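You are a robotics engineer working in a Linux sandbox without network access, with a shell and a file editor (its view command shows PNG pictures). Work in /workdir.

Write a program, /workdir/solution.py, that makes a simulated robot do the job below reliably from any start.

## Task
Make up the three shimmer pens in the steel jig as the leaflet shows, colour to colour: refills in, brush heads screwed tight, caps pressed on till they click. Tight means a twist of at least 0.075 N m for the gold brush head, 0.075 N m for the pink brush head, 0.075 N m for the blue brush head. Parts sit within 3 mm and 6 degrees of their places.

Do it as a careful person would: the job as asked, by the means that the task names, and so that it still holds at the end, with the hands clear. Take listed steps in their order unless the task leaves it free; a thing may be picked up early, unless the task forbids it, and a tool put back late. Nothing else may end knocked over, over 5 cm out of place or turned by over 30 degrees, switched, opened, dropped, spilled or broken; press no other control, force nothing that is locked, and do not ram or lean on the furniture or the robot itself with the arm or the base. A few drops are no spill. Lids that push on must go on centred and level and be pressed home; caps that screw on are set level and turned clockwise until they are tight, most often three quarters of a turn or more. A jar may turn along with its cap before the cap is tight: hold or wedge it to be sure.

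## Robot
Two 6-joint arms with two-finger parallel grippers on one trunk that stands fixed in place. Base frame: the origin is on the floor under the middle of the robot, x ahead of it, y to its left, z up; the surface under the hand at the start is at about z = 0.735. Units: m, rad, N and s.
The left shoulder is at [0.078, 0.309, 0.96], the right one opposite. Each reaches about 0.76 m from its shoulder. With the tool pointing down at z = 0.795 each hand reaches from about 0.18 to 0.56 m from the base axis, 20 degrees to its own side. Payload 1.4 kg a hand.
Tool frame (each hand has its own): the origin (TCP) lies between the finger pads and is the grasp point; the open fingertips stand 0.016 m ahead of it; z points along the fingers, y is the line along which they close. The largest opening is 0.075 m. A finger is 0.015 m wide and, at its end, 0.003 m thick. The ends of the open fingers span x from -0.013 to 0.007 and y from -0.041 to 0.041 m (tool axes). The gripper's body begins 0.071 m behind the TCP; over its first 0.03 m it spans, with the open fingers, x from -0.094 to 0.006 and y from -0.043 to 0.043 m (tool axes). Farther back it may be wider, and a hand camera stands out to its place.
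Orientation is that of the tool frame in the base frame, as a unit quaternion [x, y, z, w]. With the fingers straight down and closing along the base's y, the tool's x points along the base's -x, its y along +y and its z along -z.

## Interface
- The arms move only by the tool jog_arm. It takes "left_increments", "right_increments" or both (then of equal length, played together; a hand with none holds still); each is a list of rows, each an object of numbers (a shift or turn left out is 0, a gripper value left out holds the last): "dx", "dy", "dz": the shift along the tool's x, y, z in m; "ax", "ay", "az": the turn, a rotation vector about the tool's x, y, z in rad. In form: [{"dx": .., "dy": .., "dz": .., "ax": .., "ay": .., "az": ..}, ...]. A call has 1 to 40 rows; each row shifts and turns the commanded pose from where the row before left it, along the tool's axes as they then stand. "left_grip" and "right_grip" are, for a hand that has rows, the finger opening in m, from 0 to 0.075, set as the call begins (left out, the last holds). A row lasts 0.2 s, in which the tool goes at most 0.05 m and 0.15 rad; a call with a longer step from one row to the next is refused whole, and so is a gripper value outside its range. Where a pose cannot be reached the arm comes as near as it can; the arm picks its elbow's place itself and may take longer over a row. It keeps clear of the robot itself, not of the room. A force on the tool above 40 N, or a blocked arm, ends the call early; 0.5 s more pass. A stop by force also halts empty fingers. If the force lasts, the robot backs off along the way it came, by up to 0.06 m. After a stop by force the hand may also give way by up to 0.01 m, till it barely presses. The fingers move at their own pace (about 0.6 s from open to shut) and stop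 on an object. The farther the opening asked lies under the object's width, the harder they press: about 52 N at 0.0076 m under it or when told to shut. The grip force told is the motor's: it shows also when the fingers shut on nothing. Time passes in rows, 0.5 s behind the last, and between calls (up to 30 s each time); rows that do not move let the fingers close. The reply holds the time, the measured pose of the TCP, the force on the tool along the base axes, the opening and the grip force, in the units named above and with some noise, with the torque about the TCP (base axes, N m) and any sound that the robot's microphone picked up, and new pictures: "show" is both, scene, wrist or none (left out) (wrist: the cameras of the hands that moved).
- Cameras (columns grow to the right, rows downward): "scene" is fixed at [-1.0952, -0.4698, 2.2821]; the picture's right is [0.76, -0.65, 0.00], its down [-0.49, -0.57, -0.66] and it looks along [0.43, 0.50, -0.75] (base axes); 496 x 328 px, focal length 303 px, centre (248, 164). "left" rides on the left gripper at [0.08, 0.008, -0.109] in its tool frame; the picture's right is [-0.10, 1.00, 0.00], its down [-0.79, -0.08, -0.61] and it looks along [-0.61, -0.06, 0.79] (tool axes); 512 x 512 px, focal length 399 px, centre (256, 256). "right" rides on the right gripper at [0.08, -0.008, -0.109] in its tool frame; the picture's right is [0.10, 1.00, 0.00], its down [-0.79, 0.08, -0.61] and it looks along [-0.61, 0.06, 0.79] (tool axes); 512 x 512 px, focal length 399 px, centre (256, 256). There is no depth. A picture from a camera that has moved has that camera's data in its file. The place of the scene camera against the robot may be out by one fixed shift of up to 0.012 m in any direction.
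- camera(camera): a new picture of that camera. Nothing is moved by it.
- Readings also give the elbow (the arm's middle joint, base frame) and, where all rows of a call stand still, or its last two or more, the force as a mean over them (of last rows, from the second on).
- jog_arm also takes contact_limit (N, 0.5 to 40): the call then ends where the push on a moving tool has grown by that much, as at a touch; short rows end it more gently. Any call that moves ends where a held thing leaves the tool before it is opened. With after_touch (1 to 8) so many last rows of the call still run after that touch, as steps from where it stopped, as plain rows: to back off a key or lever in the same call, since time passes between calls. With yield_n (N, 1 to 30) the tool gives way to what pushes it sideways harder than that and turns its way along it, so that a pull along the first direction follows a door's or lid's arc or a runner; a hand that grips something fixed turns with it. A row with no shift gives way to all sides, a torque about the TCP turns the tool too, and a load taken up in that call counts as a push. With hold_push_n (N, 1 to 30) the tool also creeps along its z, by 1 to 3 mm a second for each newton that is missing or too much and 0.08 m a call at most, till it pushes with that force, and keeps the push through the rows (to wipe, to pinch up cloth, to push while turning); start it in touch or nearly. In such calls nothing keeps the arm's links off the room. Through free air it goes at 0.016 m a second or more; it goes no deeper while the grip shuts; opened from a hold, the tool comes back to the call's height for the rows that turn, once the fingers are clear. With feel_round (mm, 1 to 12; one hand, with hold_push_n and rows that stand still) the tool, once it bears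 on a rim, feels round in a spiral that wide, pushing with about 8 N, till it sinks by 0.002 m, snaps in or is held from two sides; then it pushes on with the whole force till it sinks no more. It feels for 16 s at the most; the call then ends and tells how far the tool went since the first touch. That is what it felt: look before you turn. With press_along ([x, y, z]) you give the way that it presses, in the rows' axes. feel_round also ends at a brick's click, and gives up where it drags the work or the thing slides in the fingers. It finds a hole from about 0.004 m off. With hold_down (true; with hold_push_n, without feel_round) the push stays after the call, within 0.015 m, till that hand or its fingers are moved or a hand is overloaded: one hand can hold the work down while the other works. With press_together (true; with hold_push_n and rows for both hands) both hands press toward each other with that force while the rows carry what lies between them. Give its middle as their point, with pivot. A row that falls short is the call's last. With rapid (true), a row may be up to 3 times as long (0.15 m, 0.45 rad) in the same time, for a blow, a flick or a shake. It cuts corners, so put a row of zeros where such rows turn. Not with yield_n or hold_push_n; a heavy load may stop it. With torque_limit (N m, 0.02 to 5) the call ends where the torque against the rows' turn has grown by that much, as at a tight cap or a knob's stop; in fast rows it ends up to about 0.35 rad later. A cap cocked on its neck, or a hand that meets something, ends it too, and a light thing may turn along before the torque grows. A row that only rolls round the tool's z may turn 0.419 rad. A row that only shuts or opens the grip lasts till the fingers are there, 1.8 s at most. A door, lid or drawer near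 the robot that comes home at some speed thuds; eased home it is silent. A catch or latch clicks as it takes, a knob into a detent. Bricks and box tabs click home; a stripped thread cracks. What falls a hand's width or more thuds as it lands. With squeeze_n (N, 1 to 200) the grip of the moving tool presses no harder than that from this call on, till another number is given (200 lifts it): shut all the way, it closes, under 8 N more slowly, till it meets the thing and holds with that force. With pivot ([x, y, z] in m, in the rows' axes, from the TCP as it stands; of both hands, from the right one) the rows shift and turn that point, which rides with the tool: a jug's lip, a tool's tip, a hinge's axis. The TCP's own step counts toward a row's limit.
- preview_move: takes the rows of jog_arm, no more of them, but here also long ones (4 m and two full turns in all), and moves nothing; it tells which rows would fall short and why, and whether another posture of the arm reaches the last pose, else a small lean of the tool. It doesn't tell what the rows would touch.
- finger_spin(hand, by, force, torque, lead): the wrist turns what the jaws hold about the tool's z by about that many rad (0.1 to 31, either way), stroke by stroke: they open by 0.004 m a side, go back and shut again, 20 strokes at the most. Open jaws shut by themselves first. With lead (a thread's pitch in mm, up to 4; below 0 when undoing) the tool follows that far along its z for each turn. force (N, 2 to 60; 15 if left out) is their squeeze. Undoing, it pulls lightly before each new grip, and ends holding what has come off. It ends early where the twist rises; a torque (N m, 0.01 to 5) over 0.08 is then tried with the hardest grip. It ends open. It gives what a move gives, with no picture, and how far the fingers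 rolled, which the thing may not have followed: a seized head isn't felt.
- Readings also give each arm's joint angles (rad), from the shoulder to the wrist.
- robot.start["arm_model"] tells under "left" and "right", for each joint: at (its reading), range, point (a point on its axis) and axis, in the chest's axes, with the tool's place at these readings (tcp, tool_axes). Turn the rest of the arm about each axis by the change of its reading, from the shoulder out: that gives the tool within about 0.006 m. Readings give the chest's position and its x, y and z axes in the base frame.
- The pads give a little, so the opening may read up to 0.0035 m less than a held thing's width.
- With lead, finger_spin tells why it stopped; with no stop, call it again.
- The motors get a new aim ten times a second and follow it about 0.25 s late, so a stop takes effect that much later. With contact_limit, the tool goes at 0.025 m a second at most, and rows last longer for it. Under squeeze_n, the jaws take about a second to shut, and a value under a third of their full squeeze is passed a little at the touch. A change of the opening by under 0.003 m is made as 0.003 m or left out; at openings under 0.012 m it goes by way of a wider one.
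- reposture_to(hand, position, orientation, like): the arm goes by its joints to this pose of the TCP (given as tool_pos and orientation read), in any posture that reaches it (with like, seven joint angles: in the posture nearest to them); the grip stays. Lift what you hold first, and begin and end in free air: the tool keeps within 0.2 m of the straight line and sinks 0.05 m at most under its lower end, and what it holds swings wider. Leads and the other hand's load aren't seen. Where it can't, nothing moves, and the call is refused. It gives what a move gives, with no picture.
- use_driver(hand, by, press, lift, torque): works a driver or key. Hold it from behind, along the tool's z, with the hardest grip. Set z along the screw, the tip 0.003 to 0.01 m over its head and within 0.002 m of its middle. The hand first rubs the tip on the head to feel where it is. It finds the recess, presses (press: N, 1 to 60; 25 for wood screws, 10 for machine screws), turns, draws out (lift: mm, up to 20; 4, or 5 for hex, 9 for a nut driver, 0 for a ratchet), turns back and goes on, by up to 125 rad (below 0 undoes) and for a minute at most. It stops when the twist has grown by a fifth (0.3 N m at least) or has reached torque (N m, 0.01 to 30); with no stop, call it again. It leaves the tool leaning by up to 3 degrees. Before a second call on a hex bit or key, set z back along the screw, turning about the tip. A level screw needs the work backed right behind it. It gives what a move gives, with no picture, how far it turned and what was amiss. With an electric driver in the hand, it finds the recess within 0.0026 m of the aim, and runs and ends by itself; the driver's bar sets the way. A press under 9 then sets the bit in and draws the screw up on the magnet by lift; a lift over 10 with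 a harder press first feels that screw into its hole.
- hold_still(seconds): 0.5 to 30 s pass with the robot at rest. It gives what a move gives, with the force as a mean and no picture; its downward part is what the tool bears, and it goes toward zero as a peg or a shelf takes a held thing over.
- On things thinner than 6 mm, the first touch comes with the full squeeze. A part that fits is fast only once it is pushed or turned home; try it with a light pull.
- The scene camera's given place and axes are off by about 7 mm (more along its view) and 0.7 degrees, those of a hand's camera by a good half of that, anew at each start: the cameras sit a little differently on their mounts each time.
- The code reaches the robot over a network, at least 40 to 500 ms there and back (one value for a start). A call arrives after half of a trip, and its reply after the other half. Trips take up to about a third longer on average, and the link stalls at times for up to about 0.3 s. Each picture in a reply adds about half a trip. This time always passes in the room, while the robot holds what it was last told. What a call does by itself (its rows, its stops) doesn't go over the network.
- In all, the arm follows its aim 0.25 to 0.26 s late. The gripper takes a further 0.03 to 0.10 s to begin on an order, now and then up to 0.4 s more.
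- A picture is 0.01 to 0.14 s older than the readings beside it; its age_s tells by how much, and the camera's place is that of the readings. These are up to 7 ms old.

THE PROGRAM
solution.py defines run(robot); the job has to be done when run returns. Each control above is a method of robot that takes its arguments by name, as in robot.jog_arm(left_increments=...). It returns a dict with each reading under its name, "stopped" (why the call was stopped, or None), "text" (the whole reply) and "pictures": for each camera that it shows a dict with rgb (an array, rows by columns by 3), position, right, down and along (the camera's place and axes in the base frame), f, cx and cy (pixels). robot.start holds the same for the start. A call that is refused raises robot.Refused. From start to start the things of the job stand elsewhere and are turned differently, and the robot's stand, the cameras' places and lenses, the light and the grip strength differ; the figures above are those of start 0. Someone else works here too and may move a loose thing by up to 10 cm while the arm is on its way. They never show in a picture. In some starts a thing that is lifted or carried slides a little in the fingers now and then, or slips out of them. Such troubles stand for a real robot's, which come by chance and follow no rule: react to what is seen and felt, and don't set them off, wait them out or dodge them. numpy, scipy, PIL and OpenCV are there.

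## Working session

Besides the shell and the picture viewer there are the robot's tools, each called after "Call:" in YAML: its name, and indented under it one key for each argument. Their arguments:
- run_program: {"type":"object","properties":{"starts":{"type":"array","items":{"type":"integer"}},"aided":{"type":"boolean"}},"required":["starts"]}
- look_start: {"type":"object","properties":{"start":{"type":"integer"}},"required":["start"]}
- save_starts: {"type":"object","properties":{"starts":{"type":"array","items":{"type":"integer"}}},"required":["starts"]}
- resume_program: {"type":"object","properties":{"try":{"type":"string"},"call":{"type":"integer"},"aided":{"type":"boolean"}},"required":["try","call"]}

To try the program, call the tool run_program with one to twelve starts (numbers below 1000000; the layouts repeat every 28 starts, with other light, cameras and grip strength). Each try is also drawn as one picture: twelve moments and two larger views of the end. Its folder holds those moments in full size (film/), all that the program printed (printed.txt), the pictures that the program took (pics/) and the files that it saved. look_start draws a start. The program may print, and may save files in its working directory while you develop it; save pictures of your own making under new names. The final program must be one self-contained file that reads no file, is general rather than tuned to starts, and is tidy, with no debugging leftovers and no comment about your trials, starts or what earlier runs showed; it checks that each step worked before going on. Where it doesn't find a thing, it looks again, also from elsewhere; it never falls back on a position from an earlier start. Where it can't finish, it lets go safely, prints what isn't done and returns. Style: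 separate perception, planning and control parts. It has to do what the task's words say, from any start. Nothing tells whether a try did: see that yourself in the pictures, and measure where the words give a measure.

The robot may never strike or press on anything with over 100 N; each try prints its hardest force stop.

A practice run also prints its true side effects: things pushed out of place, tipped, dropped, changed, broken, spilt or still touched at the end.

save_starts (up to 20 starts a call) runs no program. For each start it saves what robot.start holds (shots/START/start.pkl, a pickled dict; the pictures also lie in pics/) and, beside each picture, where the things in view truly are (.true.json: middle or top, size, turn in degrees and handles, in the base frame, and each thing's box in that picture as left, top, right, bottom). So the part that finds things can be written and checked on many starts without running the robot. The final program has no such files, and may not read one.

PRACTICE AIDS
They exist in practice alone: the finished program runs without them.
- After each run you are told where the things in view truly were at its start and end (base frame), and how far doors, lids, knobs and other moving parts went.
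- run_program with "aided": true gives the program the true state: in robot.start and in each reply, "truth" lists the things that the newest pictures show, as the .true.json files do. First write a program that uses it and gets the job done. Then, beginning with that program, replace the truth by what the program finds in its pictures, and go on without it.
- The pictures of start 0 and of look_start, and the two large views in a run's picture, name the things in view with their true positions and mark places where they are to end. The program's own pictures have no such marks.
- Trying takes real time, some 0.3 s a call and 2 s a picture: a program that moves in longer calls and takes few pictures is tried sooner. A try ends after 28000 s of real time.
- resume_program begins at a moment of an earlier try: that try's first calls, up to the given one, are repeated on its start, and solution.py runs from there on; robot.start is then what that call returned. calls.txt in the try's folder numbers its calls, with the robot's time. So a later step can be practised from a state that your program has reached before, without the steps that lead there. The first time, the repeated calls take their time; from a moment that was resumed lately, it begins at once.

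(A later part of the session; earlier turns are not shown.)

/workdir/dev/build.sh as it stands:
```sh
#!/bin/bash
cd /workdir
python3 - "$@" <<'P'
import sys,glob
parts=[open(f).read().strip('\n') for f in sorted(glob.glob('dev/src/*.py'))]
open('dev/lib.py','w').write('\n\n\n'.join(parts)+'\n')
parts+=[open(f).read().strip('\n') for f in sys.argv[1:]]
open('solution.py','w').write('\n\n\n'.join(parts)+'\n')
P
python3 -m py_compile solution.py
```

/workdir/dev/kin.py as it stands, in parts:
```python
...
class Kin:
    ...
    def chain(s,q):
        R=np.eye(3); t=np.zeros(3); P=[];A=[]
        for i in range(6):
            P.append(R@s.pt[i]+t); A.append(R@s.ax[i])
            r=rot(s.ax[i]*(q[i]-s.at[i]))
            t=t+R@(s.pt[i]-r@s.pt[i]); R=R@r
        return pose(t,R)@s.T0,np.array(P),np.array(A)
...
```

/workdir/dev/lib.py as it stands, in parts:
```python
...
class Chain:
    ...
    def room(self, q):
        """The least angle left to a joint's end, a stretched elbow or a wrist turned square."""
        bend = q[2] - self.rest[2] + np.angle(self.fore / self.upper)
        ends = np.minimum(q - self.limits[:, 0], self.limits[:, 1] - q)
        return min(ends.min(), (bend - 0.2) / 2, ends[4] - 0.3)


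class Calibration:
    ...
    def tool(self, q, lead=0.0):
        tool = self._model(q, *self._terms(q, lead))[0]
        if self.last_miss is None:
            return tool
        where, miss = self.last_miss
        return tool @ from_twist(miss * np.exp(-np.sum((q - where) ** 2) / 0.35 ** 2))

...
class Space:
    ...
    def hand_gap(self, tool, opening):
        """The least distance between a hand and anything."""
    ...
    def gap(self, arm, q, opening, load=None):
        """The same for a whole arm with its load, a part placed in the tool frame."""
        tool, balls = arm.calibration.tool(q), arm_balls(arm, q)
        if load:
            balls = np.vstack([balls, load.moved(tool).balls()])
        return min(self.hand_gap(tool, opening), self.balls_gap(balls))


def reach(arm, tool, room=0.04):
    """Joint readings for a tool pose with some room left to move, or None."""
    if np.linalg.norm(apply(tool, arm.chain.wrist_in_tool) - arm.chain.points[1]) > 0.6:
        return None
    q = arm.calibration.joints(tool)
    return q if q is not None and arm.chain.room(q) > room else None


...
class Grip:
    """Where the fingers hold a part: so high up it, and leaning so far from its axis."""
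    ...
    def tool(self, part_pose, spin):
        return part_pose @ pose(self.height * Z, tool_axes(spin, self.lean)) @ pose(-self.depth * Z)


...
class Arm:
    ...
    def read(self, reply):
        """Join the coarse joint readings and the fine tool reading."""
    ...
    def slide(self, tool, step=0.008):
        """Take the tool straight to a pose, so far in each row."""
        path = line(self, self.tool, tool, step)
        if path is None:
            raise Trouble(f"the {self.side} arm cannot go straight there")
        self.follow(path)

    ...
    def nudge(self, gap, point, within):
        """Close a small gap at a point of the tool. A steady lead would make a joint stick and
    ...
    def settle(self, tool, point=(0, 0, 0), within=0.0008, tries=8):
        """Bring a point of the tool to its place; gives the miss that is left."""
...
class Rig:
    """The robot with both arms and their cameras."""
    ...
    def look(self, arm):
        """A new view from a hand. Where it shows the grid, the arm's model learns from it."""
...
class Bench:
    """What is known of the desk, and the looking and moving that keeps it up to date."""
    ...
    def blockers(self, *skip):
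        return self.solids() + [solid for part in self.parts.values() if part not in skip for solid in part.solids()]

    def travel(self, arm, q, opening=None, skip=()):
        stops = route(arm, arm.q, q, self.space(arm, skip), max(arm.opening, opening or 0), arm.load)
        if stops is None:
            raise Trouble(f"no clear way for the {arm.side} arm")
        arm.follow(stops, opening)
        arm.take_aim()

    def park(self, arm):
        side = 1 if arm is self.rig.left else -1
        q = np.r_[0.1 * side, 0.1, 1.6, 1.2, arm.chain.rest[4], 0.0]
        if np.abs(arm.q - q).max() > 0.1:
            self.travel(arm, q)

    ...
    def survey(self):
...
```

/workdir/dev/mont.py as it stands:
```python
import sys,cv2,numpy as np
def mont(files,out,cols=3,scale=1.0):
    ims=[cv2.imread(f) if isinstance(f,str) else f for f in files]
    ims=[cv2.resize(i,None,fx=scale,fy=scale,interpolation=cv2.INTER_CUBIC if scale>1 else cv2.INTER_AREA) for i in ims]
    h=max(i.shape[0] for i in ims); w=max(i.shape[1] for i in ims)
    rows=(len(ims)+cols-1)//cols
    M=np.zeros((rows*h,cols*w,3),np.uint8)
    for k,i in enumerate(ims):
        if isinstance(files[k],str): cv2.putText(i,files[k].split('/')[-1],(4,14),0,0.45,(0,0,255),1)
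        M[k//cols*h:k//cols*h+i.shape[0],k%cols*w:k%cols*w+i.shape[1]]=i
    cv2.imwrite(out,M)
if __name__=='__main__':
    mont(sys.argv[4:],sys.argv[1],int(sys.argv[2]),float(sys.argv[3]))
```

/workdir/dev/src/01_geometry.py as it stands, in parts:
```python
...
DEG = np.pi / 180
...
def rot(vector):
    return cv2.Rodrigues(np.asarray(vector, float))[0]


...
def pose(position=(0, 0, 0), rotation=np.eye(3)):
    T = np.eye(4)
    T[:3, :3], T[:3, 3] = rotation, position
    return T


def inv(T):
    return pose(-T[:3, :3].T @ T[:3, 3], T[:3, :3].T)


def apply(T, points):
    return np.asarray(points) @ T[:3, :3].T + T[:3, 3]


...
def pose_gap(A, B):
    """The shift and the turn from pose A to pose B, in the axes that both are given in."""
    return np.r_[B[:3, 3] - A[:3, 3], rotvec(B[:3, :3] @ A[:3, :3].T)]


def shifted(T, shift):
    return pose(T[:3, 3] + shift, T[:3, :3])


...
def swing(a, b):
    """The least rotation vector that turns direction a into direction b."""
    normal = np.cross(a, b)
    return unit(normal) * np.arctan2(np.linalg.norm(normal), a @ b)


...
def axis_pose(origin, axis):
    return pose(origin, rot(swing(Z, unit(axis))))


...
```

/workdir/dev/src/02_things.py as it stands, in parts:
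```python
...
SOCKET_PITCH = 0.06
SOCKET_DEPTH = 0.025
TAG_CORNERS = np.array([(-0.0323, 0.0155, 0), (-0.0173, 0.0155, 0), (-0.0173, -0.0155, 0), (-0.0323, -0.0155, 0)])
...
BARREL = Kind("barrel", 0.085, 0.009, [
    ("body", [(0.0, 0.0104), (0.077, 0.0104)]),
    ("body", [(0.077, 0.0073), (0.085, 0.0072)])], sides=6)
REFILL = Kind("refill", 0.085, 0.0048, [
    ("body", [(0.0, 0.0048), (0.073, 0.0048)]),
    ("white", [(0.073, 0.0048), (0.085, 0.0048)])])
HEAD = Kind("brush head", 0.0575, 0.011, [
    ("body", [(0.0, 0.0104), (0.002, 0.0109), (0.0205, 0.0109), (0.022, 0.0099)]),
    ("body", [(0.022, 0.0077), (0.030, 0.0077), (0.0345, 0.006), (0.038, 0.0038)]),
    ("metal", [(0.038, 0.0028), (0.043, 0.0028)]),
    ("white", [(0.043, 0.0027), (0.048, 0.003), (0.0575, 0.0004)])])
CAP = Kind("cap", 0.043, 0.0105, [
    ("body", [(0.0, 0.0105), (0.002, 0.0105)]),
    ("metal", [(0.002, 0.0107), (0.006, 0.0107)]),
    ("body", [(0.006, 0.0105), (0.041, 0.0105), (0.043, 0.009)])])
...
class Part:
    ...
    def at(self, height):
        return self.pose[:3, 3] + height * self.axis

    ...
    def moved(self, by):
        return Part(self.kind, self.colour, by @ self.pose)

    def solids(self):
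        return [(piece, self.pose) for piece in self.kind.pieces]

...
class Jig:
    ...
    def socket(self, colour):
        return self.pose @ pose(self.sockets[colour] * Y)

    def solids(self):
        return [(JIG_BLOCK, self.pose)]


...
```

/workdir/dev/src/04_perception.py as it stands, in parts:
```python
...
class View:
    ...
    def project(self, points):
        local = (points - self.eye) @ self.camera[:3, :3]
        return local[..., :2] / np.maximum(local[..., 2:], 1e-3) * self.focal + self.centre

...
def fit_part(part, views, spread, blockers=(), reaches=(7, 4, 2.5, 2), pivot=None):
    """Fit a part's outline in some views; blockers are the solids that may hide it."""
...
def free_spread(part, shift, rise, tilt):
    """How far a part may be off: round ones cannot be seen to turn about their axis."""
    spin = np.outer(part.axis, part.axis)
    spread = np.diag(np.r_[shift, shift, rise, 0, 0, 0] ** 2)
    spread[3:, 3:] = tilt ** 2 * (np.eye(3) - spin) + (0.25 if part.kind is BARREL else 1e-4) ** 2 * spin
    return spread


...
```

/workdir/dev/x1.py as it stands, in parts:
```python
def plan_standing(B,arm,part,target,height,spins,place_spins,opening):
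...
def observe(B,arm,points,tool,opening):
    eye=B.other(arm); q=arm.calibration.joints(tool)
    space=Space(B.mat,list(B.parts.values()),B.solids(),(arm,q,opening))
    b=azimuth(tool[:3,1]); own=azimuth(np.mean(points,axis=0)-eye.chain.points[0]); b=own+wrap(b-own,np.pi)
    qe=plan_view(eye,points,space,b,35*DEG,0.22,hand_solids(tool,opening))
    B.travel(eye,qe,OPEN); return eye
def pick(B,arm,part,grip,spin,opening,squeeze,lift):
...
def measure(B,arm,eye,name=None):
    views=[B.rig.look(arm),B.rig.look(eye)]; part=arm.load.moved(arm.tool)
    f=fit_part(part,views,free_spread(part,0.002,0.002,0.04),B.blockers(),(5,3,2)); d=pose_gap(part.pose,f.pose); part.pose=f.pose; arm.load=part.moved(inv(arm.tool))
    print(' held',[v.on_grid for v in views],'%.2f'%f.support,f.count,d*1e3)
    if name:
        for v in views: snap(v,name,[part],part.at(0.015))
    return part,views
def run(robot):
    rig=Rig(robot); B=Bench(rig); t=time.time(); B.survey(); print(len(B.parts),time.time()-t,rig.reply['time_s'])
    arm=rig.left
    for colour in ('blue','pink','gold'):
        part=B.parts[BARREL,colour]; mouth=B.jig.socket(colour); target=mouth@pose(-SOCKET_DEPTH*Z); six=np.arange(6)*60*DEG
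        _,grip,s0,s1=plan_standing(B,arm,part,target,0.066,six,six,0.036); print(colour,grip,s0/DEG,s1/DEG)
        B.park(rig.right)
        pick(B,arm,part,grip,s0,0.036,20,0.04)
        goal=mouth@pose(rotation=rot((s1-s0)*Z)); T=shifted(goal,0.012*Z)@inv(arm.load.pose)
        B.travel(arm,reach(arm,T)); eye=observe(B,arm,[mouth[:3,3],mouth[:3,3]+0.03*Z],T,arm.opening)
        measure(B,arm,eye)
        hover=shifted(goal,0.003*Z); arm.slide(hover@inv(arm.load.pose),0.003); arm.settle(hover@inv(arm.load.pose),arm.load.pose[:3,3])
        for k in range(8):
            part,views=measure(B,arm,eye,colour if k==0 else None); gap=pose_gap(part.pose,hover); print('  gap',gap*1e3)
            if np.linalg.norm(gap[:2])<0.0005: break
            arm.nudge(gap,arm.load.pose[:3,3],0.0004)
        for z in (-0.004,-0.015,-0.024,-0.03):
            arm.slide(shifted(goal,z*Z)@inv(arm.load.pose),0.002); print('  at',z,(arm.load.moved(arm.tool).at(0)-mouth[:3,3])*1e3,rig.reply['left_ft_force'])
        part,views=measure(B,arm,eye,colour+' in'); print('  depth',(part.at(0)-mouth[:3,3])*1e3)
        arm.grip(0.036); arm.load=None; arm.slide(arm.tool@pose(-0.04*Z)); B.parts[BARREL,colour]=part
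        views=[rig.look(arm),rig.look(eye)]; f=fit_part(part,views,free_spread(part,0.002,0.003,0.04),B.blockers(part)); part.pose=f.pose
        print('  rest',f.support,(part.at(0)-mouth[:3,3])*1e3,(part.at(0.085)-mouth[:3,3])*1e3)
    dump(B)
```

View /tmp/m.png

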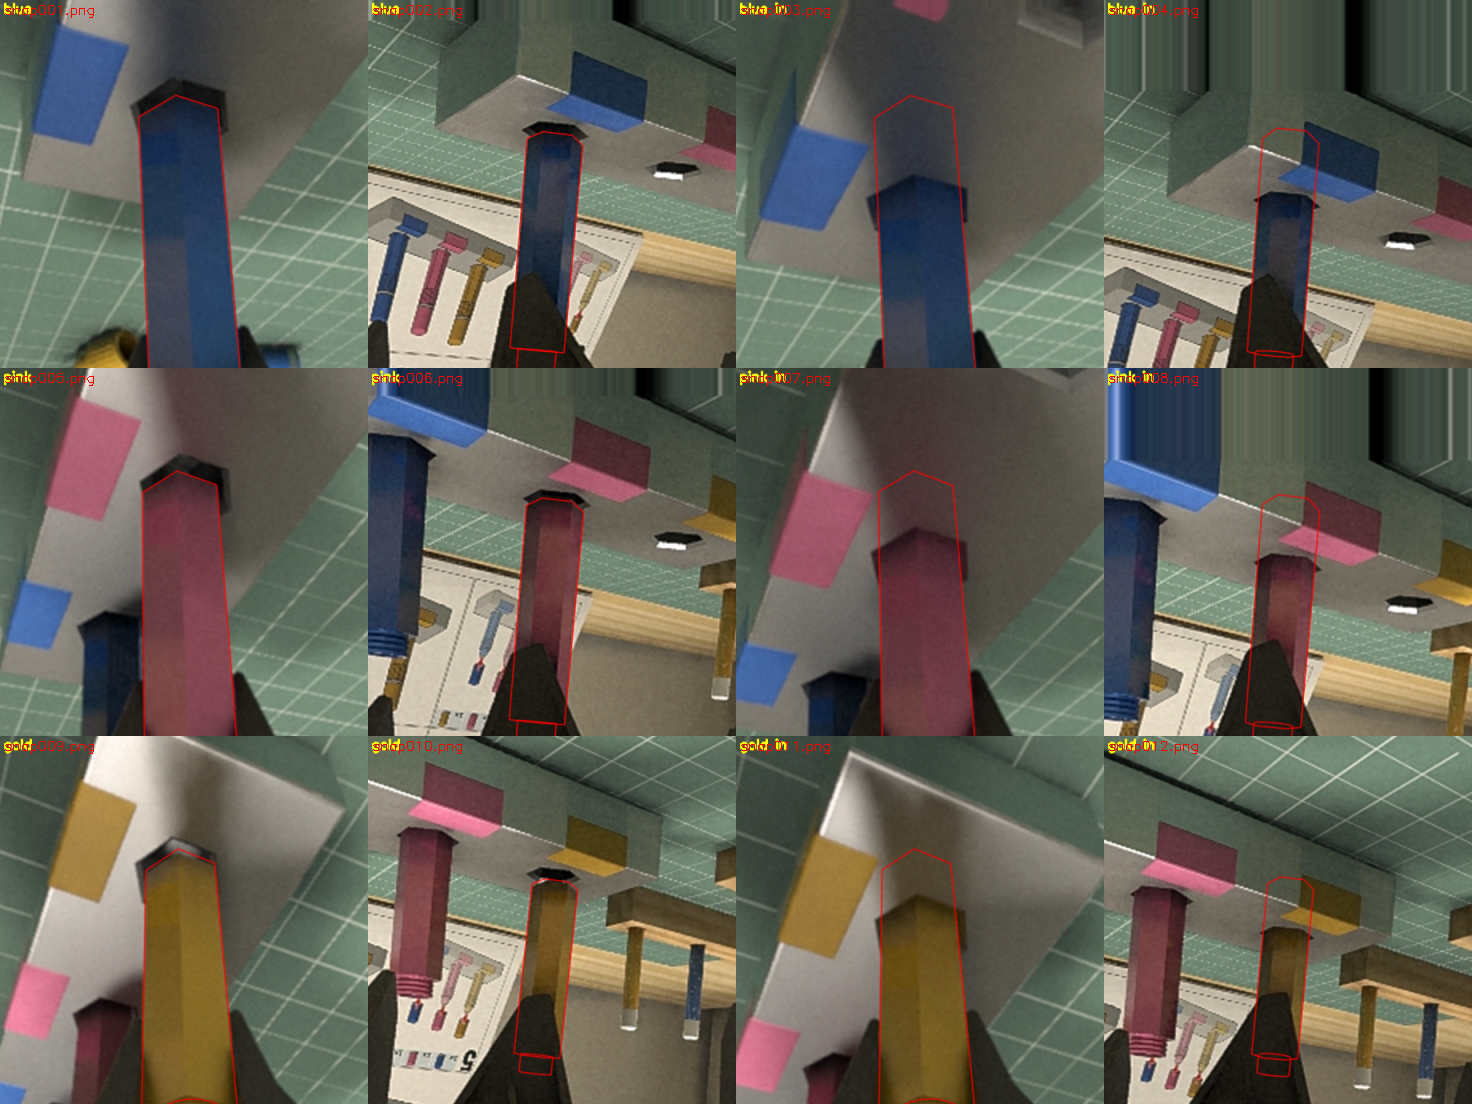

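View /workdir/runs/020_start1/film.png

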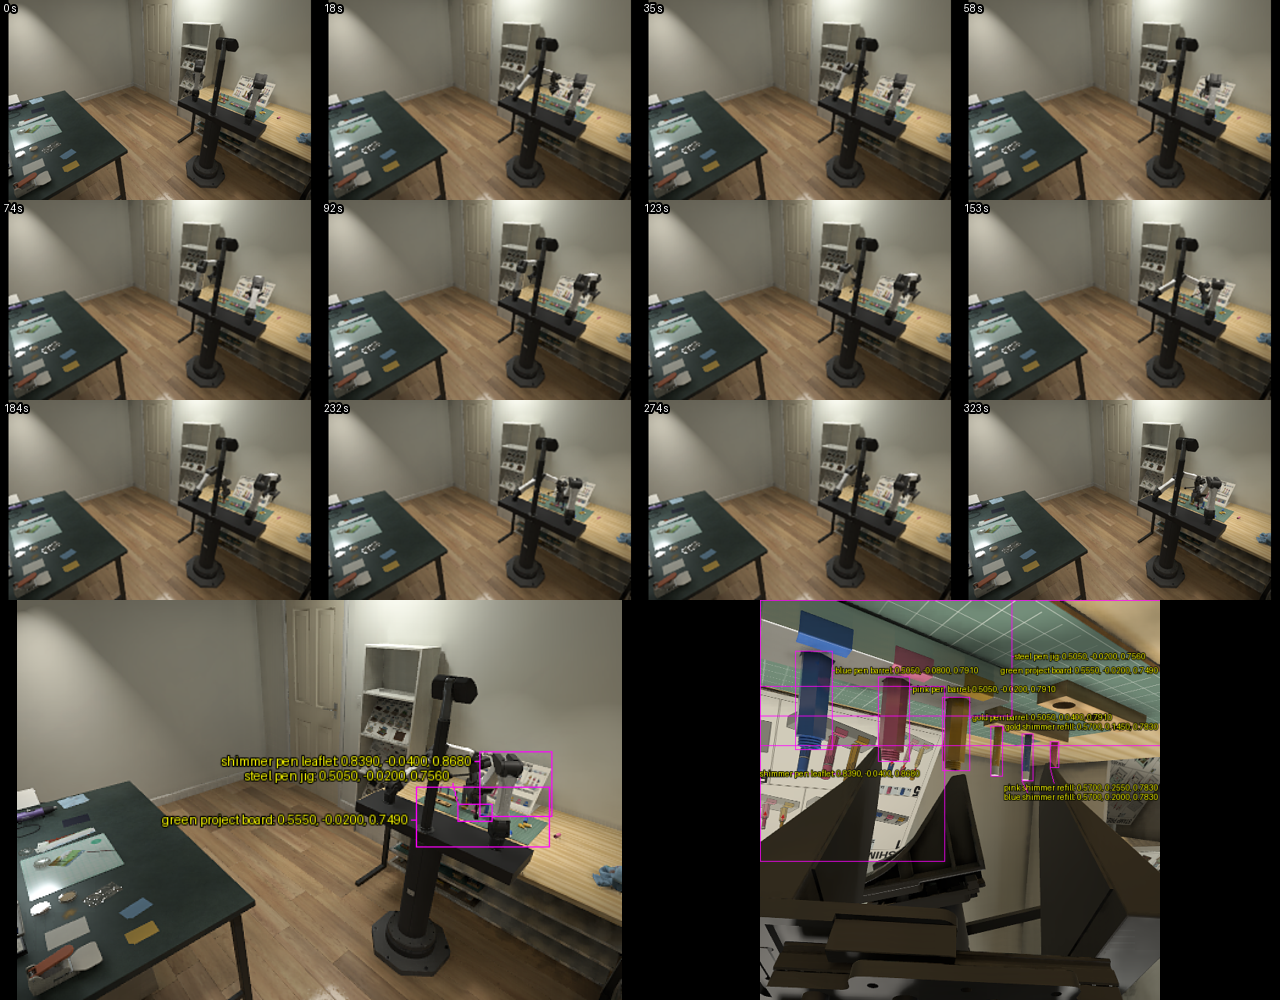

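```bash
cd /workdir && sed -i 's/SOCKET_DEPTH = 0.025/SOCKET_DEPTH = 0.0225/' dev/src/02_things.py && cat > dev/x0.py <<'E'
import pickle, time, traceback, sys, types, io, base64, zlib
np.set_printoptions(precision=2,suppress=True,linewidth=170)
KINDS={k.name:k for k in (BARREL,REFILL,HEAD,CAP)}
class Counted:
    def __init__(s,robot,n=0): s._r=robot; s.n=n; s.start=robot.start; s.Refused=robot.Refused; s.truth={}
    def __getattr__(s,name):
        f=getattr(s._r,name)
        def g(**k):
            s.n+=1; r=f(**k)
            if r.get('truth'): s.truth={t['name']:t for t in r['truth']} if isinstance(r['truth'],list) else r['truth']
            return r
        return g
def _reg():
    m=types.ModuleType(Bench.__module__); m.__dict__.update(globals()); sys.modules[Bench.__module__]=m
class _P(pickle.Pickler):
    def persistent_id(s,o):
        if isinstance(o,Kind): return ('kind',o.name)
        if isinstance(o,Counted): return ('robot',)
        if isinstance(o,View): return ('none',)
def dump(B,name):
    _reg(); reply=B.rig.reply; B.rig.reply=None
    _P(open(f'state_{name}.pkl','wb')).dump((B,B.rig.robot.n)); B.rig.reply=reply
    print('CHECKPOINT',name,B.rig.robot.n,'t',reply['time_s'])
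def undump(robot,path):
    _reg(); c=Counted(robot)
    class U(pickle.Unpickler):
        def persistent_load(s,p): return KINDS[p[1]] if p[0]=='kind' else c if p[0]=='robot' else None
    B,c.n=U(open(path,'rb')).load(); B.rig.reply=robot.start
    return B
def snap(view,name,parts=(),centre=None,scale=2,size=460):
    im=cv2.resize(np.clip(view.rgb[...,::-1],0,255).astype('u1'),None,fx=scale,fy=scale,interpolation=cv2.INTER_CUBIC)
    for part in parts:
        for p,w in part.solids():
            cv2.polylines(im,[cv2.convexHull(((view.project(apply(w,p.points))*scale-0.5)*8).astype('i4'))],True,(0,0,255),1,cv2.LINE_AA,3)
    if centre is not None: im=cv2.getRectSubPix(im,(size,size),tuple(map(float,view.project(centre)*scale)))
    if (view.camera[:3,1]@Z)>0: im=im[::-1,::-1].copy()
    SN[0]+=1; cv2.putText(im,name,(4,36),0,0.55,(0,255,255),2); cv2.imwrite('snap%03d.png'%SN[0],im)
SN=[0]
E
python3 - <<'E'
s=open('/workdir/dev/x1.py').read()
i=s.index('def run(robot):')
head=s[:i]
open('/workdir/dev/x1h.py','w').write(head+'''def barrels(B):
    rig=B.rig; arm=rig.left
    for colour in ('blue','pink','gold'):
        part=B.parts[BARREL,colour]; mouth=B.jig.socket(colour); target=mouth@pose(-SOCKET_DEPTH*Z); six=np.arange(6)*60*DEG
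        _,grip,s0,s1=plan_standing(B,arm,part,target,0.066,six,six,0.036); print(colour,grip,s0/DEG,s1/DEG)
        B.park(rig.right)
        pick(B,arm,part,grip,s0,0.036,20,0.04)
        goal=mouth@pose(rotation=rot((s1-s0)*Z)); T=shifted(goal,0.012*Z)@inv(arm.load.pose)
        B.travel(arm,reach(arm,T)); eye=observe(B,arm,[mouth[:3,3],mouth[:3,3]+0.03*Z],T,arm.opening)
        measure(B,arm,eye)
        hover=shifted(goal,0.003*Z); arm.slide(hover@inv(arm.load.pose),0.003); arm.settle(hover@inv(arm.load.pose),arm.load.pose[:3,3])
        for k in range(8):
            part,views=measure(B,arm,eye); gap=pose_gap(part.pose,hover)
            if np.linalg.norm(gap[:2])<0.0005: break
            arm.nudge(gap,arm.load.pose[:3,3],0.0004)
        for z in (-0.004,-0.028):
            arm.slide(shifted(goal,z*Z)@inv(arm.load.pose),0.002)
        part,views=measure(B,arm,eye); print('  depth',(part.at(0)-mouth[:3,3])*1e3)
        arm.grip(0.036); arm.load=None; arm.slide(arm.tool@pose(-0.04*Z)); B.parts[BARREL,colour]=part
        views=[rig.look(arm),rig.look(eye)]; f=fit_part(part,views,free_spread(part,0.002,0.003,0.04),B.blockers(part)); part.pose=f.pose
        print('  rest',f.support,(part.at(0)-mouth[:3,3])*1e3,(part.at(0.085)-mouth[:3,3])*1e3)
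def refills(B,colours=('blue','pink','gold')):
    rig=B.rig; arm=rig.left
    for colour in colours:
        part=B.parts[REFILL,colour]; barrel=B.parts[BARREL,colour]; spins=np.arange(-90,91,10)*DEG
        part.pose=axis_pose(part.at(0),part.axis)
        target=pose(barrel.at(0.012))
        best=None
        space=B.space(arm,[part,barrel],True)
        for lean in np.arange(10,66,5)*DEG:
            grip=Grip(0.079,lean,0.009)
            def opt(P,lift):
                out=[]
                for s in spins:
                    T=grip.tool(P,s); qs=[reach(arm,shifted(T,z*Z),0.08) for z in (0,lift)]
                    if any(q is None for q in qs): continue
                    g=space.hand_gap(T,0.025)
                    if g>0.004: out.append((min(g,0.015)*100+min(min(arm.chain.room(q) for q in qs),0.25)*5-abs(qs[0][4]-arm.chain.rest[4]),s))
                return max(out,default=None)
            a,b=opt(part.pose,0.04),opt(target,0.09)
            if a and b and (best is None or a[0]+b[0]-lean>best[0]): best=(a[0]+b[0]-lean,grip,a[1],b[1])
        _,grip,s0,s1=best; print(colour,grip,s0/DEG,s1/DEG)
        B.park(rig.right)
        pick(B,arm,part,grip,s0,0.025,12,0.04)
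        top=barrel.at(0.085); R=rot((s1-s0)*Z); T=pose(top+0.012*Z,R)@inv(arm.load.pose)
        B.travel(arm,reach(arm,T)); eye=observe(B,arm,[top-0.02*Z,top+0.03*Z],T,arm.opening)
        def both(name=None):
            part,views=measure(B,arm,eye)
            f=fit_part(barrel,views,free_spread(barrel,0.001,0.001,0.02),B.blockers(barrel)+part.solids(),(4,2.5,2)); barrel.pose=f.pose
            if name:
                for v in views: snap(v,name,[part,barrel],barrel.at(0.085),3)
            print('   barrel',f.support,(barrel.at(0.085)-top)*1e3,'rel',(part.at(0)-barrel.at(0.085))*1e3,'tilt',swing(barrel.axis,part.axis)/DEG)
            return part
        both()
        hover=pose(barrel.at(0.088),R); arm.slide(hover@inv(arm.load.pose),0.003); arm.settle(hover@inv(arm.load.pose),arm.load.pose[:3,3])
        for k in range(8):
            part=both(colour if k==0 else None); hover=pose(barrel.at(0.0875),R); gap=pose_gap(part.pose,hover); gap[5]=0
            if np.linalg.norm(gap[:2])<0.0004: break
            arm.nudge(gap,arm.load.pose[:3,3],0.0003)
        for z in (0.078,0.06,0.035,0.013):
            arm.slide(pose(barrel.at(z),R)@inv(arm.load.pose),0.002); print('  at',z,(arm.load.moved(arm.tool).at(0)-barrel.at(0))*1e3,rig.reply['left_ft_force'])
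            if z==0.078: both(colour+' entered')
        part=both(colour+' in')
        arm.grip(0.025); arm.load=None; arm.slide(arm.tool@pose(-0.04*Z))
        for v in [rig.look(arm),rig.look(eye)]: snap(v,colour+' left',[],barrel.at(0.085),4)
''')
E
cat > dev/x2.py <<'E'
def run(robot):
    rig=Rig(Counted(robot)); B=Bench(rig); B.survey(); dump(B,'survey'); barrels(B); dump(B,'barrels'); refills(B); dump(B,'refills')
E
dev/build.sh dev/x0.py dev/x1h.py dev/x2.py
```

```text
(no output)
```

Call:
run_program:
  starts: [1,3]

```text
start 1: the program ran to its end; ended at 570 s after 440 calls; force stops 0; side effects: none; picture: runs/021_start1/film.png
truly, at the start (base frame, m): gold pen barrel middle [0.47, 0.2, 0.783], turned -90.0 degrees; gold shimmer refill middle [0.57, 0.145, 0.783], turned -90.0 degrees; pink pen barrel middle [0.47, 0.145, 0.783], turned -90.0 degrees; blue pen barrel middle [0.47, 0.255, 0.783], turned -90.0 degrees; gold brush head middle [0.538, -0.283, 0.752], turned -138.0 degrees; gold pen cap middle [0.578, -0.289, 0.752], turned 150.0 degrees; pink brush head middle [0.318, -0.143, 0.743], turned -45.0 degrees; pink pen cap middle [0.597, -0.438, 0.746], turned -99.0 degrees; blue brush head middle [0.41, -0.264, 0.752], turned -161.0 degrees; blue pen cap middle [0.627, -0.261, 0.752], turned -143.0 degrees; steel pen jig middle [0.505, -0.02, 0.756], turned -90.0 degrees; green project board middle [0.555, -0.02, 0.749], turned -90.0 degrees
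truly, at the end (base frame, m): gold pen barrel middle [0.505, 0.04, 0.791], turned -90.0 degrees; gold shimmer refill middle [0.506, 0.04, 0.803], turned -101.0 degrees; pink pen barrel middle [0.505, -0.02, 0.791], turned -90.0 degrees; pink shimmer refill middle [0.504, -0.02, 0.803], turned -120.0 degrees; blue pen barrel middle [0.426, -0.099, 0.75], turned 137.0 degrees; blue shimmer refill middle [0.519, -0.09, 0.813], turned -120.0 degrees; gold brush head middle [0.535, -0.282, 0.751], turned 151.0 degrees; gold pen cap middle [0.575, -0.289, 0.751], turned -170.0 degrees; pink pen cap middle [0.597, -0.438, 0.746], turned -99.0 degrees; blue pen cap middle [0.627, -0.263, 0.752], turned -79.0 degrees; steel pen jig middle [0.505, -0.02, 0.756], turned -90.0 degrees; green project board middle [0.555, -0.02, 0.749], turned -90.0 degrees; shimmer pen leaflet middle [0.839, -0.04, 0.868], turned -92.0 degrees
.7341040462427746 [ 0.16 -0.18  0.45] rel [-1.1   1.17  1.26] tilt [0.17 0.51 0.  ]
 held [True, True] 0.81 203 [-0.01  0.07  0.07  0.7  -0.01 -0.  ]
   barrel 0.7368421052631579 [ 0.03 -0.3   0.54] rel [-1.11  0.91  1.4 ] tilt [-0.16  0.78  0.  ]
 held [True, True] 0.83 209 [ 0.02 -0.08 -0.19 -0.51  0.48 -0.  ]
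   barrel 0.7202380952380952 [ 0.05 -0.2   0.52] rel [ 1.22 -0.93  2.05] tilt [-0.29  0.4  -0.  ]
 held [True, True] 0.83 210 [ 0.07  0.    0.02 -0.01 -1.1   0.  ]
   barrel 0.7588235294117647 [ 0.08 -0.29  0.47] rel [0.09 0.06 0.78] tilt [-0.33  0.57 -0.  ]
  at 0.078 [-1.71 -1.45 79.53] [2.6, -1.1, 0.5]
 held [True, True] 0.87 184 [-0.04 -0.02 -0.82 -1.27 -0.39 -0.  ]
   barrel 0.7374301675977654 [ 0.05 -0.21  0.38] rel [ 0.11  0.   -6.59] tilt [-0.23  0.66 -0.  ]
  at 0.06 [-0.46  0.47 63.33] [2.6, -1.7, 0.4]
  at 0.035 [-0.73 -0.46 40.24] [5.2, -3.4, 0.5]
  at 0.013 [-2.15  0.04 18.35] [6.4, -4.5, 0.3]
 held [True, True] 0.29 12 [ 0.41  0.02  0.16  8.41 -9.15  0.05]
   barrel 0.7945205479452054 [-0.43  0.46  1.02] rel [ -0.32   0.19 -67.54] tilt [ 0.74 -0.08  0.01]
gold Grip(height=0.079, lean=np.float64(0.4363323129985824), depth=0.009) -20.0 -29.999999999999996
prefit True 0.51 [ 0.33 -0.09 -0.06  1.03 -0.73 -0.  ]
settle 0.8 8 width 0.0088 28.8 moved [ 0.54 -0.1  -0.69 17.55 -6.08  3.58]
 held [True, True] 0.59 145 [-0.58  0.02  0.38  0.55 11.85 -0.05]
   barrel 0.6589595375722543 [ 0.18  0.2  -0.04] rel [-0.19 -1.02 14.44] tilt [-0.15  0.49 -0.  ]
 held [True, True] 0.58 143 [ 0.18 -0.33  0.29 -5.5  -3.4   0.03]
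   barrel 0.615819209039548 [0.1  0.27 0.8 ] rel [ 0.02 -0.79  2.78] tilt [-0.27  0.05 -0.  ]
 held [True, True] 0.59 142 [-0.09 -0.03  0.85 -0.92  0.25  0.  ]
   barrel 0.6055555555555555 [0.08 0.27 1.02] rel [-0.68 -0.    3.19] tilt [-0.11  0.18 -0.  ]
 held [True, True] 0.57 148 [-0.03 -0.08  0.11 -2.79  0.43 -0.  ]
   barrel 0.6123595505617978 [0.09 0.4  0.95] rel [-0.19 -0.03  2.47] tilt [-0.03  0.01 -0.  ]
  at 0.078 [ 0.25  1.37 80.98] [-2.0, 1.4, -1.4]
 held [True, True] 0.60 136 [-0.14 -0.02  2.67 -0.6   2.13 -0.01]
   barrel 0.5300546448087432 [0.9  1.95 0.33] rel [ 0.3  -0.11  0.01] tilt [ 0.96 -0.7   0.  ]
  at 0.06 [ 0.08  0.77 62.16] [4.9, -3.6, 1.1]
  at 0.035 [ 0.79  0.15 43.87] [1.3, -0.3, -0.3]
  at 0.013 [ 0.2   0.06 18.79] [-4.3, 2.4, -1.2]
 held [True, True] 0.00 0 [0. 0. 0. 0. 0. 0.]
   barrel 0.7238095238095238 [0.12 0.13 1.3 ] rel [  0.09  -0.21 -66.64] tilt [-0.32  0.08  0.  ]
CHECKPOINT refills 440 t 569.0

start 3: the program ran to its end; ended at 495 s after 419 calls; force stops 0; side effects: none; picture: runs/021_start3/film.png
truly, at the start (base frame, m): gold pen barrel middle [0.47, 0.25, 0.783], turned -90.0 degrees; pink shimmer refill middle [0.57, 0.305, 0.783], turned -90.0 degrees; blue pen barrel middle [0.47, 0.305, 0.783], turned -90.0 degrees; gold pen cap middle [0.517, -0.144, 0.752], turned -41.0 degrees; blue brush head middle [0.371, -0.249, 0.746], turned -121.0 degrees; blue t-shirt middle [0.391, -0.706, 0.765], its own corners (two of the hem, then the upper outer ends) [[0.359, -0.718, 0.744], [0.385, -0.725, 0.736], [0.449, -0.793, 0.736], [0.364, -0.607, 0.737]], the middle of its top edge [0.435, -0.69, 0.737], 21% lying open
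truly, at the end (base frame, m): gold pen barrel middle [0.505, 0.09, 0.791], turned -90.0 degrees; gold shimmer refill middle [0.506, 0.09, 0.803], turned -110.0 degrees; pink pen barrel middle [0.505, 0.03, 0.791], turned -90.0 degrees; pink shimmer refill middle [0.505, 0.03, 0.803], turned -121.0 degrees; blue pen barrel middle [0.505, -0.031, 0.791], turned -90.0 degrees; blue shimmer refill middle [0.505, -0.03, 0.803], turned -120.0 degrees; gold pen cap middle [0.516, -0.146, 0.751], turned -123.0 degrees; pink pen cap middle [0.656, -0.111, 0.752], turned -13.0 degrees; blue pen cap middle [0.647, -0.173, 0.752], turned -52.0 degrees; steel pen jig middle [0.505, 0.03, 0.756], turned -90.0 degrees; green project board middle [0.555, 0.03, 0.749], turned -90.0 degrees; shimmer pen leaflet middle [0.834, 0.011, 0.868], turned -90.0 degrees
7582 [0.01 0.21 1.25] rel [-0.39  0.12  2.72] tilt [ 0.02 -0.05 -0.  ]
 held [True, True] 0.89 194 [-0.    0.05  0.05  0.97  0.7   0.  ]
   barrel 0.7527472527472527 [0.08 0.29 1.21] rel [-0.46 -0.08  2.85] tilt [ 0.16 -0.12 -0.  ]
  at 0.078 [ 1.73  1.28 75.73] [4.8, -2.8, 0.4]
 held [True, True] 0.89 156 [ 0.26 -0.18  0.23 -2.45 -2.17 -0.01]
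   barrel 0.7619047619047619 [0.02 0.31 1.29] rel [ 0.53 -0.69 -9.07] tilt [ 0.02 -0.09  0.  ]
  at 0.06 [ 0.86 -1.01 62.28] [-6.2, 4.1, -3.3]
  at 0.035 [ 1.94 -0.97 40.63] [5.8, -4.1, 1.1]
  at 0.013 [ 0.01 -1.05 16.48] [2.5, -2.1, -0.6]
 held [True, True] 0.29 10 [ 0.24 -0.17  0.79  8.6   3.36  0.05]
   barrel 0.803921568627451 [0.03 0.54 1.29] rel [  1.11  -0.82 -67.54] tilt [ 0.44 -0.14  0.  ]
gold Grip(height=0.079, lean=np.float64(0.3490658503988659), depth=0.009) 0.0 -20.0
prefit True 0.71 [ 0.14  0.5   0.08  3.97 -0.35 -0.01]
settle 0.7 8 width 0.0086 29.7 moved [ 0.1  -0.67 -0.67  6.11  6.99 -5.31]
 held [True, True] 0.65 136 [ -0.5   -0.45   1.33 -13.48  -2.46  -0.11]
   barrel 0.47928994082840237 [-0.44 -0.11 -0.62] rel [ 1.   -4.14 14.68] tilt [-1.05 -0.23 -0.01]
 held [True, True] 0.64 133 [-0.28  0.21  0.35  4.59  8.42 -0.03]
   barrel 0.4514285714285714 [-0.61  0.14 -0.86] rel [-1.12 -1.11  3.52] tilt [-0.17  0.55  0.  ]
 held [True, True] 0.67 143 [ 0.05 -0.11 -1.11 -1.92 -0.89  0.01]
   barrel 0.4659090909090909 [-0.31  0.57 -0.11] rel [-0.96 -0.69  0.28] tilt [-0.49  0.21  0.  ]
 held [True, True] 0.64 133 [ 0.16 -0.08  0.65 -2.12 -3.91 -0.02]
   barrel 0.4180790960451977 [-1.23  0.76 -0.78] rel [ 1.58 -0.21  5.43] tilt [-0.58  0.14 -0.  ]
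 held [True, True] 0.62 128 [-0.03  0.16  0.17  4.75  3.79  0.01]
   barrel 0.44508670520231214 [-0.52  1.1  -0.67] rel [-1.44  0.55  2.39] tilt [0.02 0.58 0.01]
 held [True, True] 0.64 131 [-0.13 -0.05  0.54 -2.49 -0.4   0.  ]
   barrel 0.42528735632183906 [-1.01  1.13 -0.62] rel [ 0.17 -0.13  3.01] tilt [-0.2  0.6  0. ]
  at 0.078 [-3.2   0.78 70.9 ] [0.9, -0.1, -1.1]
 held [True, True] 0.66 100 [-0.08  0.    0.43  3.38  6.5   0.03]
   barrel 0.5771428571428572 [-3.18  2.15  0.46] rel [ -0.48   0.   -14.81] tilt [1.4  3.27 0.02]
  at 0.06 [-3.61 -0.36 54.82] [-0.9, 0.7, -2.0]
  at 0.035 [-0.14 -0.61 38.94] [0.9, 0.1, -0.1]
  at 0.013 [ 0.21 -1.45 17.76] [-0.8, 0.8, 0.3]
 held [True, True] 0.55 36 [ 2.25 -0.91 -1.18 -5.19  5.36 -0.05]
   barrel 0.6203208556149733 [-1.28  0.95 -0.15] rel [  4.23  -1.98 -67.48] tilt [0.28 0.16 0.  ]
CHECKPOINT refills 419 t 494.1
```

```bash
cd /workdir && head -75 runs/021_start1/printed.txt; python3 dev/mont.py /tmp/m.png 6 0.6 runs/021_start1/snap0[01]*.png
```

```text
CHECKPOINT survey 80 t 92.5
blue Grip(height=0.066, lean=np.float64(0.6108652381980153), depth=0.0) 300.0 300.0
prefit True 0.81 [-0.    0.29 -0.28  1.77  4.84 -3.24]
settle 0.7 1 width 0.0175 16.2 moved [-0.15 -1.72  0.42  8.79  4.5  -7.2 ]
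 held [True, True] 0.79 243 [-0.53  0.61  1.67  2.43  3.8  -1.52]
 held [True, True] 0.75 232 [ 0.05  0.02 -0.04  1.45  0.64  6.18]
 held [True, True] 0.77 238 [-0.    0.03  0.1   0.67 -0.91 -5.74]
 held [True, True] 0.69 214 [-0.6   1.16  0.43 15.36 12.83 38.13]
  depth [12.49 -7.17  1.02]
  rest 0.7863777089783281 [12.41 -7.2  -0.43] [12.24 -7.18 84.57]
pink Grip(height=0.066, lean=np.float64(0.4363323129985824), depth=0.0) 300.0 300.0
prefit True 0.82 [-0.22  0.37 -0.53 -2.5  -0.96 -4.1 ]
settle 0.6 1 width 0.0178 15.8 moved [ 0.11 -0.98 -0.29  8.45 -3.48  3.73]
 held [True, True] 0.78 229 [ 0.21 -0.45  1.    7.68  4.87 12.98]
 held [True, True] 0.77 226 [-0.05  0.09  0.05  1.48  1.59 -1.58]
 held [True, True] 0.76 222 [  0.02  -0.01  -0.01   0.75  -1.5  -10.28]
 held [True, True] 0.77 225 [ 0.02 -0.01 -0.08 -0.81  0.92 10.44]
 held [True, True] 0.77 227 [-0.01 -0.02  0.11 -0.45  0.32  2.08]
 held [True, True] 0.63 121 [ -0.33  -0.02   0.65   1.2    3.95 -42.91]
  depth [  0.06  -0.46 -20.15]
  rest 0.8167330677290837 [  0.36  -0.37 -22.4 ] [ 0.14 -0.48 62.6 ]
gold Grip(height=0.066, lean=np.float64(0.2617993877991494), depth=0.0) 300.0 300.0
prefit True 0.74 [  0.83  -0.05   0.87   9.75 -14.74 -24.34]
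settle 0.7 5 width 0.0175 15.7 moved [  0.06  -0.22   0.2   19.33 -10.26   3.57]
 held [True, True] 0.73 197 [  0.19   1.05   1.3   -2.83 -13.02  14.77]
 held [True, True] 0.75 178 [-0.11  0.17 -0.15  5.45  2.79 -2.09]
 held [True, True] 0.57 166 [  0.06  -0.1    1.74 -36.87 -17.38  23.05]
 held [True, True] 0.66 171 [ 0.25 -0.56 -1.26 18.76  8.58  8.06]
 held [True, True] 0.63 164 [-0.26  0.57 -0.48 16.55  7.43 -9.42]
 held [True, True] 0.66 170 [ 0.07 -0.27  0.15 -6.8  -1.6   6.99]
 held [True, True] 0.65 167 [ 0.4  -0.83 -0.75  4.26  2.06 20.27]
 held [True, True] 0.63 164 [ -0.55   1.14   1.36 -12.46  -6.18 -36.09]
 held [True, True] 0.65 176 [ -0.01  -0.36  -0.74  12.32   8.19 -31.56]
 held [True, True] 0.71 125 [-0.18  0.03  0.17 -3.76  2.12 -1.13]
  depth [  0.65  -0.08 -22.32]
  rest 0.7064220183486238 [  0.83   0.08 -22.52] [ 0.58  0.06 62.48]
CHECKPOINT barrels 247 t 322.7
blue Grip(height=0.079, lean=np.float64(0.7853981633974483), depth=0.009) -10.0 -40.0
prefit True 0.58 [ 0.38  0.35  0.4   6.09 -0.2   0.17]
settle 0.7 2 width 0.0091 11.1 moved [  0.36   0.54  -0.13 -11.79  -1.38  -2.54]
 held [True, True] 0.65 176 [-2.22  1.11  1.12 12.9  25.76  0.04]
   barrel 0.8703703703703703 [-5.47  2.95 -0.04] rel [-1.5  -3.24  1.53] tilt [ 3.01  5.46 -0.  ]
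 held [True, True] 0.68 184 [-0.09  0.07  0.6   1.83  1.13  0.02]
   barrel 0.0 [-5.47  2.95 -0.04] rel [-0.43  0.46  4.19] tilt [2.56 3.4  0.05]
 held [True, True] 0.65 176 [ 0.06 -0.03  0.05 -1.09 -1.12 -0.02]
   barrel 0.0 [-5.47  2.95 -0.04] rel [-1.75  1.44  1.78] tilt [2.71 3.59 0.05]
 held [True, True] 0.64 173 [-0.01 -0.   -0.2  -0.76 -1.17 -0.01]
   barrel 0.0 [-5.47  2.95 -0.04] rel [ 2.26 -1.65  3.39] tilt [1.98 2.76 0.03]
 held [True, True] 0.67 180 [-0.01  0.03  0.2   0.57  0.43  0.01]
   barrel 0.0 [-5.47  2.95 -0.04] rel [ 0.25 -0.72  2.47] tilt [2.14 3.2  0.02]
 held [True, True] 0.67 181 [ 0.05 -0.02 -0.05  0.04 -0.1   0.  ]
   barrel 0.0 [-5.47  2.95 -0.04] rel [ 0.34 -0.6   2.4 ] tilt [2.18 3.19 0.03]
 held [True, True] 0.70 187 [-0.01 -0.01  0.03 -0.08  0.51  0.  ]
   barrel 0.0 [-5.47  2.95 -0.04] rel [ 0.23 -0.4   2.18] tilt [2.21 3.22 0.03]
 held [True, True] 0.67 180 [ 0.    0.03 -0.06  0.56  0.05  0.01]
   barrel 0.0 [-5.47  2.95 -0.04] rel [ 0.09 -0.06  1.76] tilt [2.29 3.25 0.03]
  at 0.078 [-2.69  3.16 84.63] [1.0, -1.2, 0.9]
 held [True, True] 0.70 173 [ 0.    0.01  0.    0.16 -0.52  0.  ]
   barrel 0.0 [-5.47  2.95 -0.04] rel [ 1.46 -1.32  0.16] tilt [2.03 2.89 0.03]
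  at 0.06 [-0.95  0.62 68.75] [0.0, -0.5, -1.0]
  at 0.035 [-1.77  0.88 42.33] [4.4, -4.0, 0.0]
  at 0.013 [ 1.81 -2.13 16.92] [2.1, -3.2, -0.7]
 held [True, True] 0.58 30 [ 0.42 -0.35  0.01 -3.78 -4.56 -0.05]
   barrel 0.03968253968253968 [-5.24  2.7   0.1 ] rel [  7.41  -5.43 -68.  ] tilt [1.44 2.32 0.01]
pink Grip(height=0.079, lean=np.float64(0.5235987755982988), depth=0.009) -10.0 -40.0
prefit True 0.61 [-0.05  0.35  0.23  0.18  0.17  0.  ]
settle 0.7 6 width 0.0088 24.0 moved [ 0.   -0.64  0.68 16.85 -2.28  3.51]
 held [True, True] 0.85 213 [-0.45  0.25  2.22  3.79  5.95 -0.  ]
   barrel 0.7630057803468208 [ 0.42 -0.22  0.16] rel [-4.75  3.13  8.89] tilt [ 0.74  1.18 -0.  ]
 held [True, True] 0.84 210 [-0.2   0.27  0.64  6.34  4.89  0.05]
   barrel 0.7309941520467836 [ 0.02 -0.06  0.3 ] rel [0.77 0.04 6.46] tilt [-0.19 -0.08 -0.  ]
 held [True, True] 0.81 203 [-0.04 -0.11 -0.98 -1.3   1.17  0.01]
   barrel 0.6954022988505747 [ 0.76 -0.42  0.51] rel [-2.09  1.61  0.33] tilt [ 0.17 -0.22 -0.  ]
 held [True, True] 0.82 206 [-0.02  0.08  1.1   1.12 -0.25 -0.  ]
   barrel 0.7341040462427746 [ 0.16 -0.18  0.45] rel [-1.1   1.17  1.26] tilt [0.17 0.51 0.  ]
```

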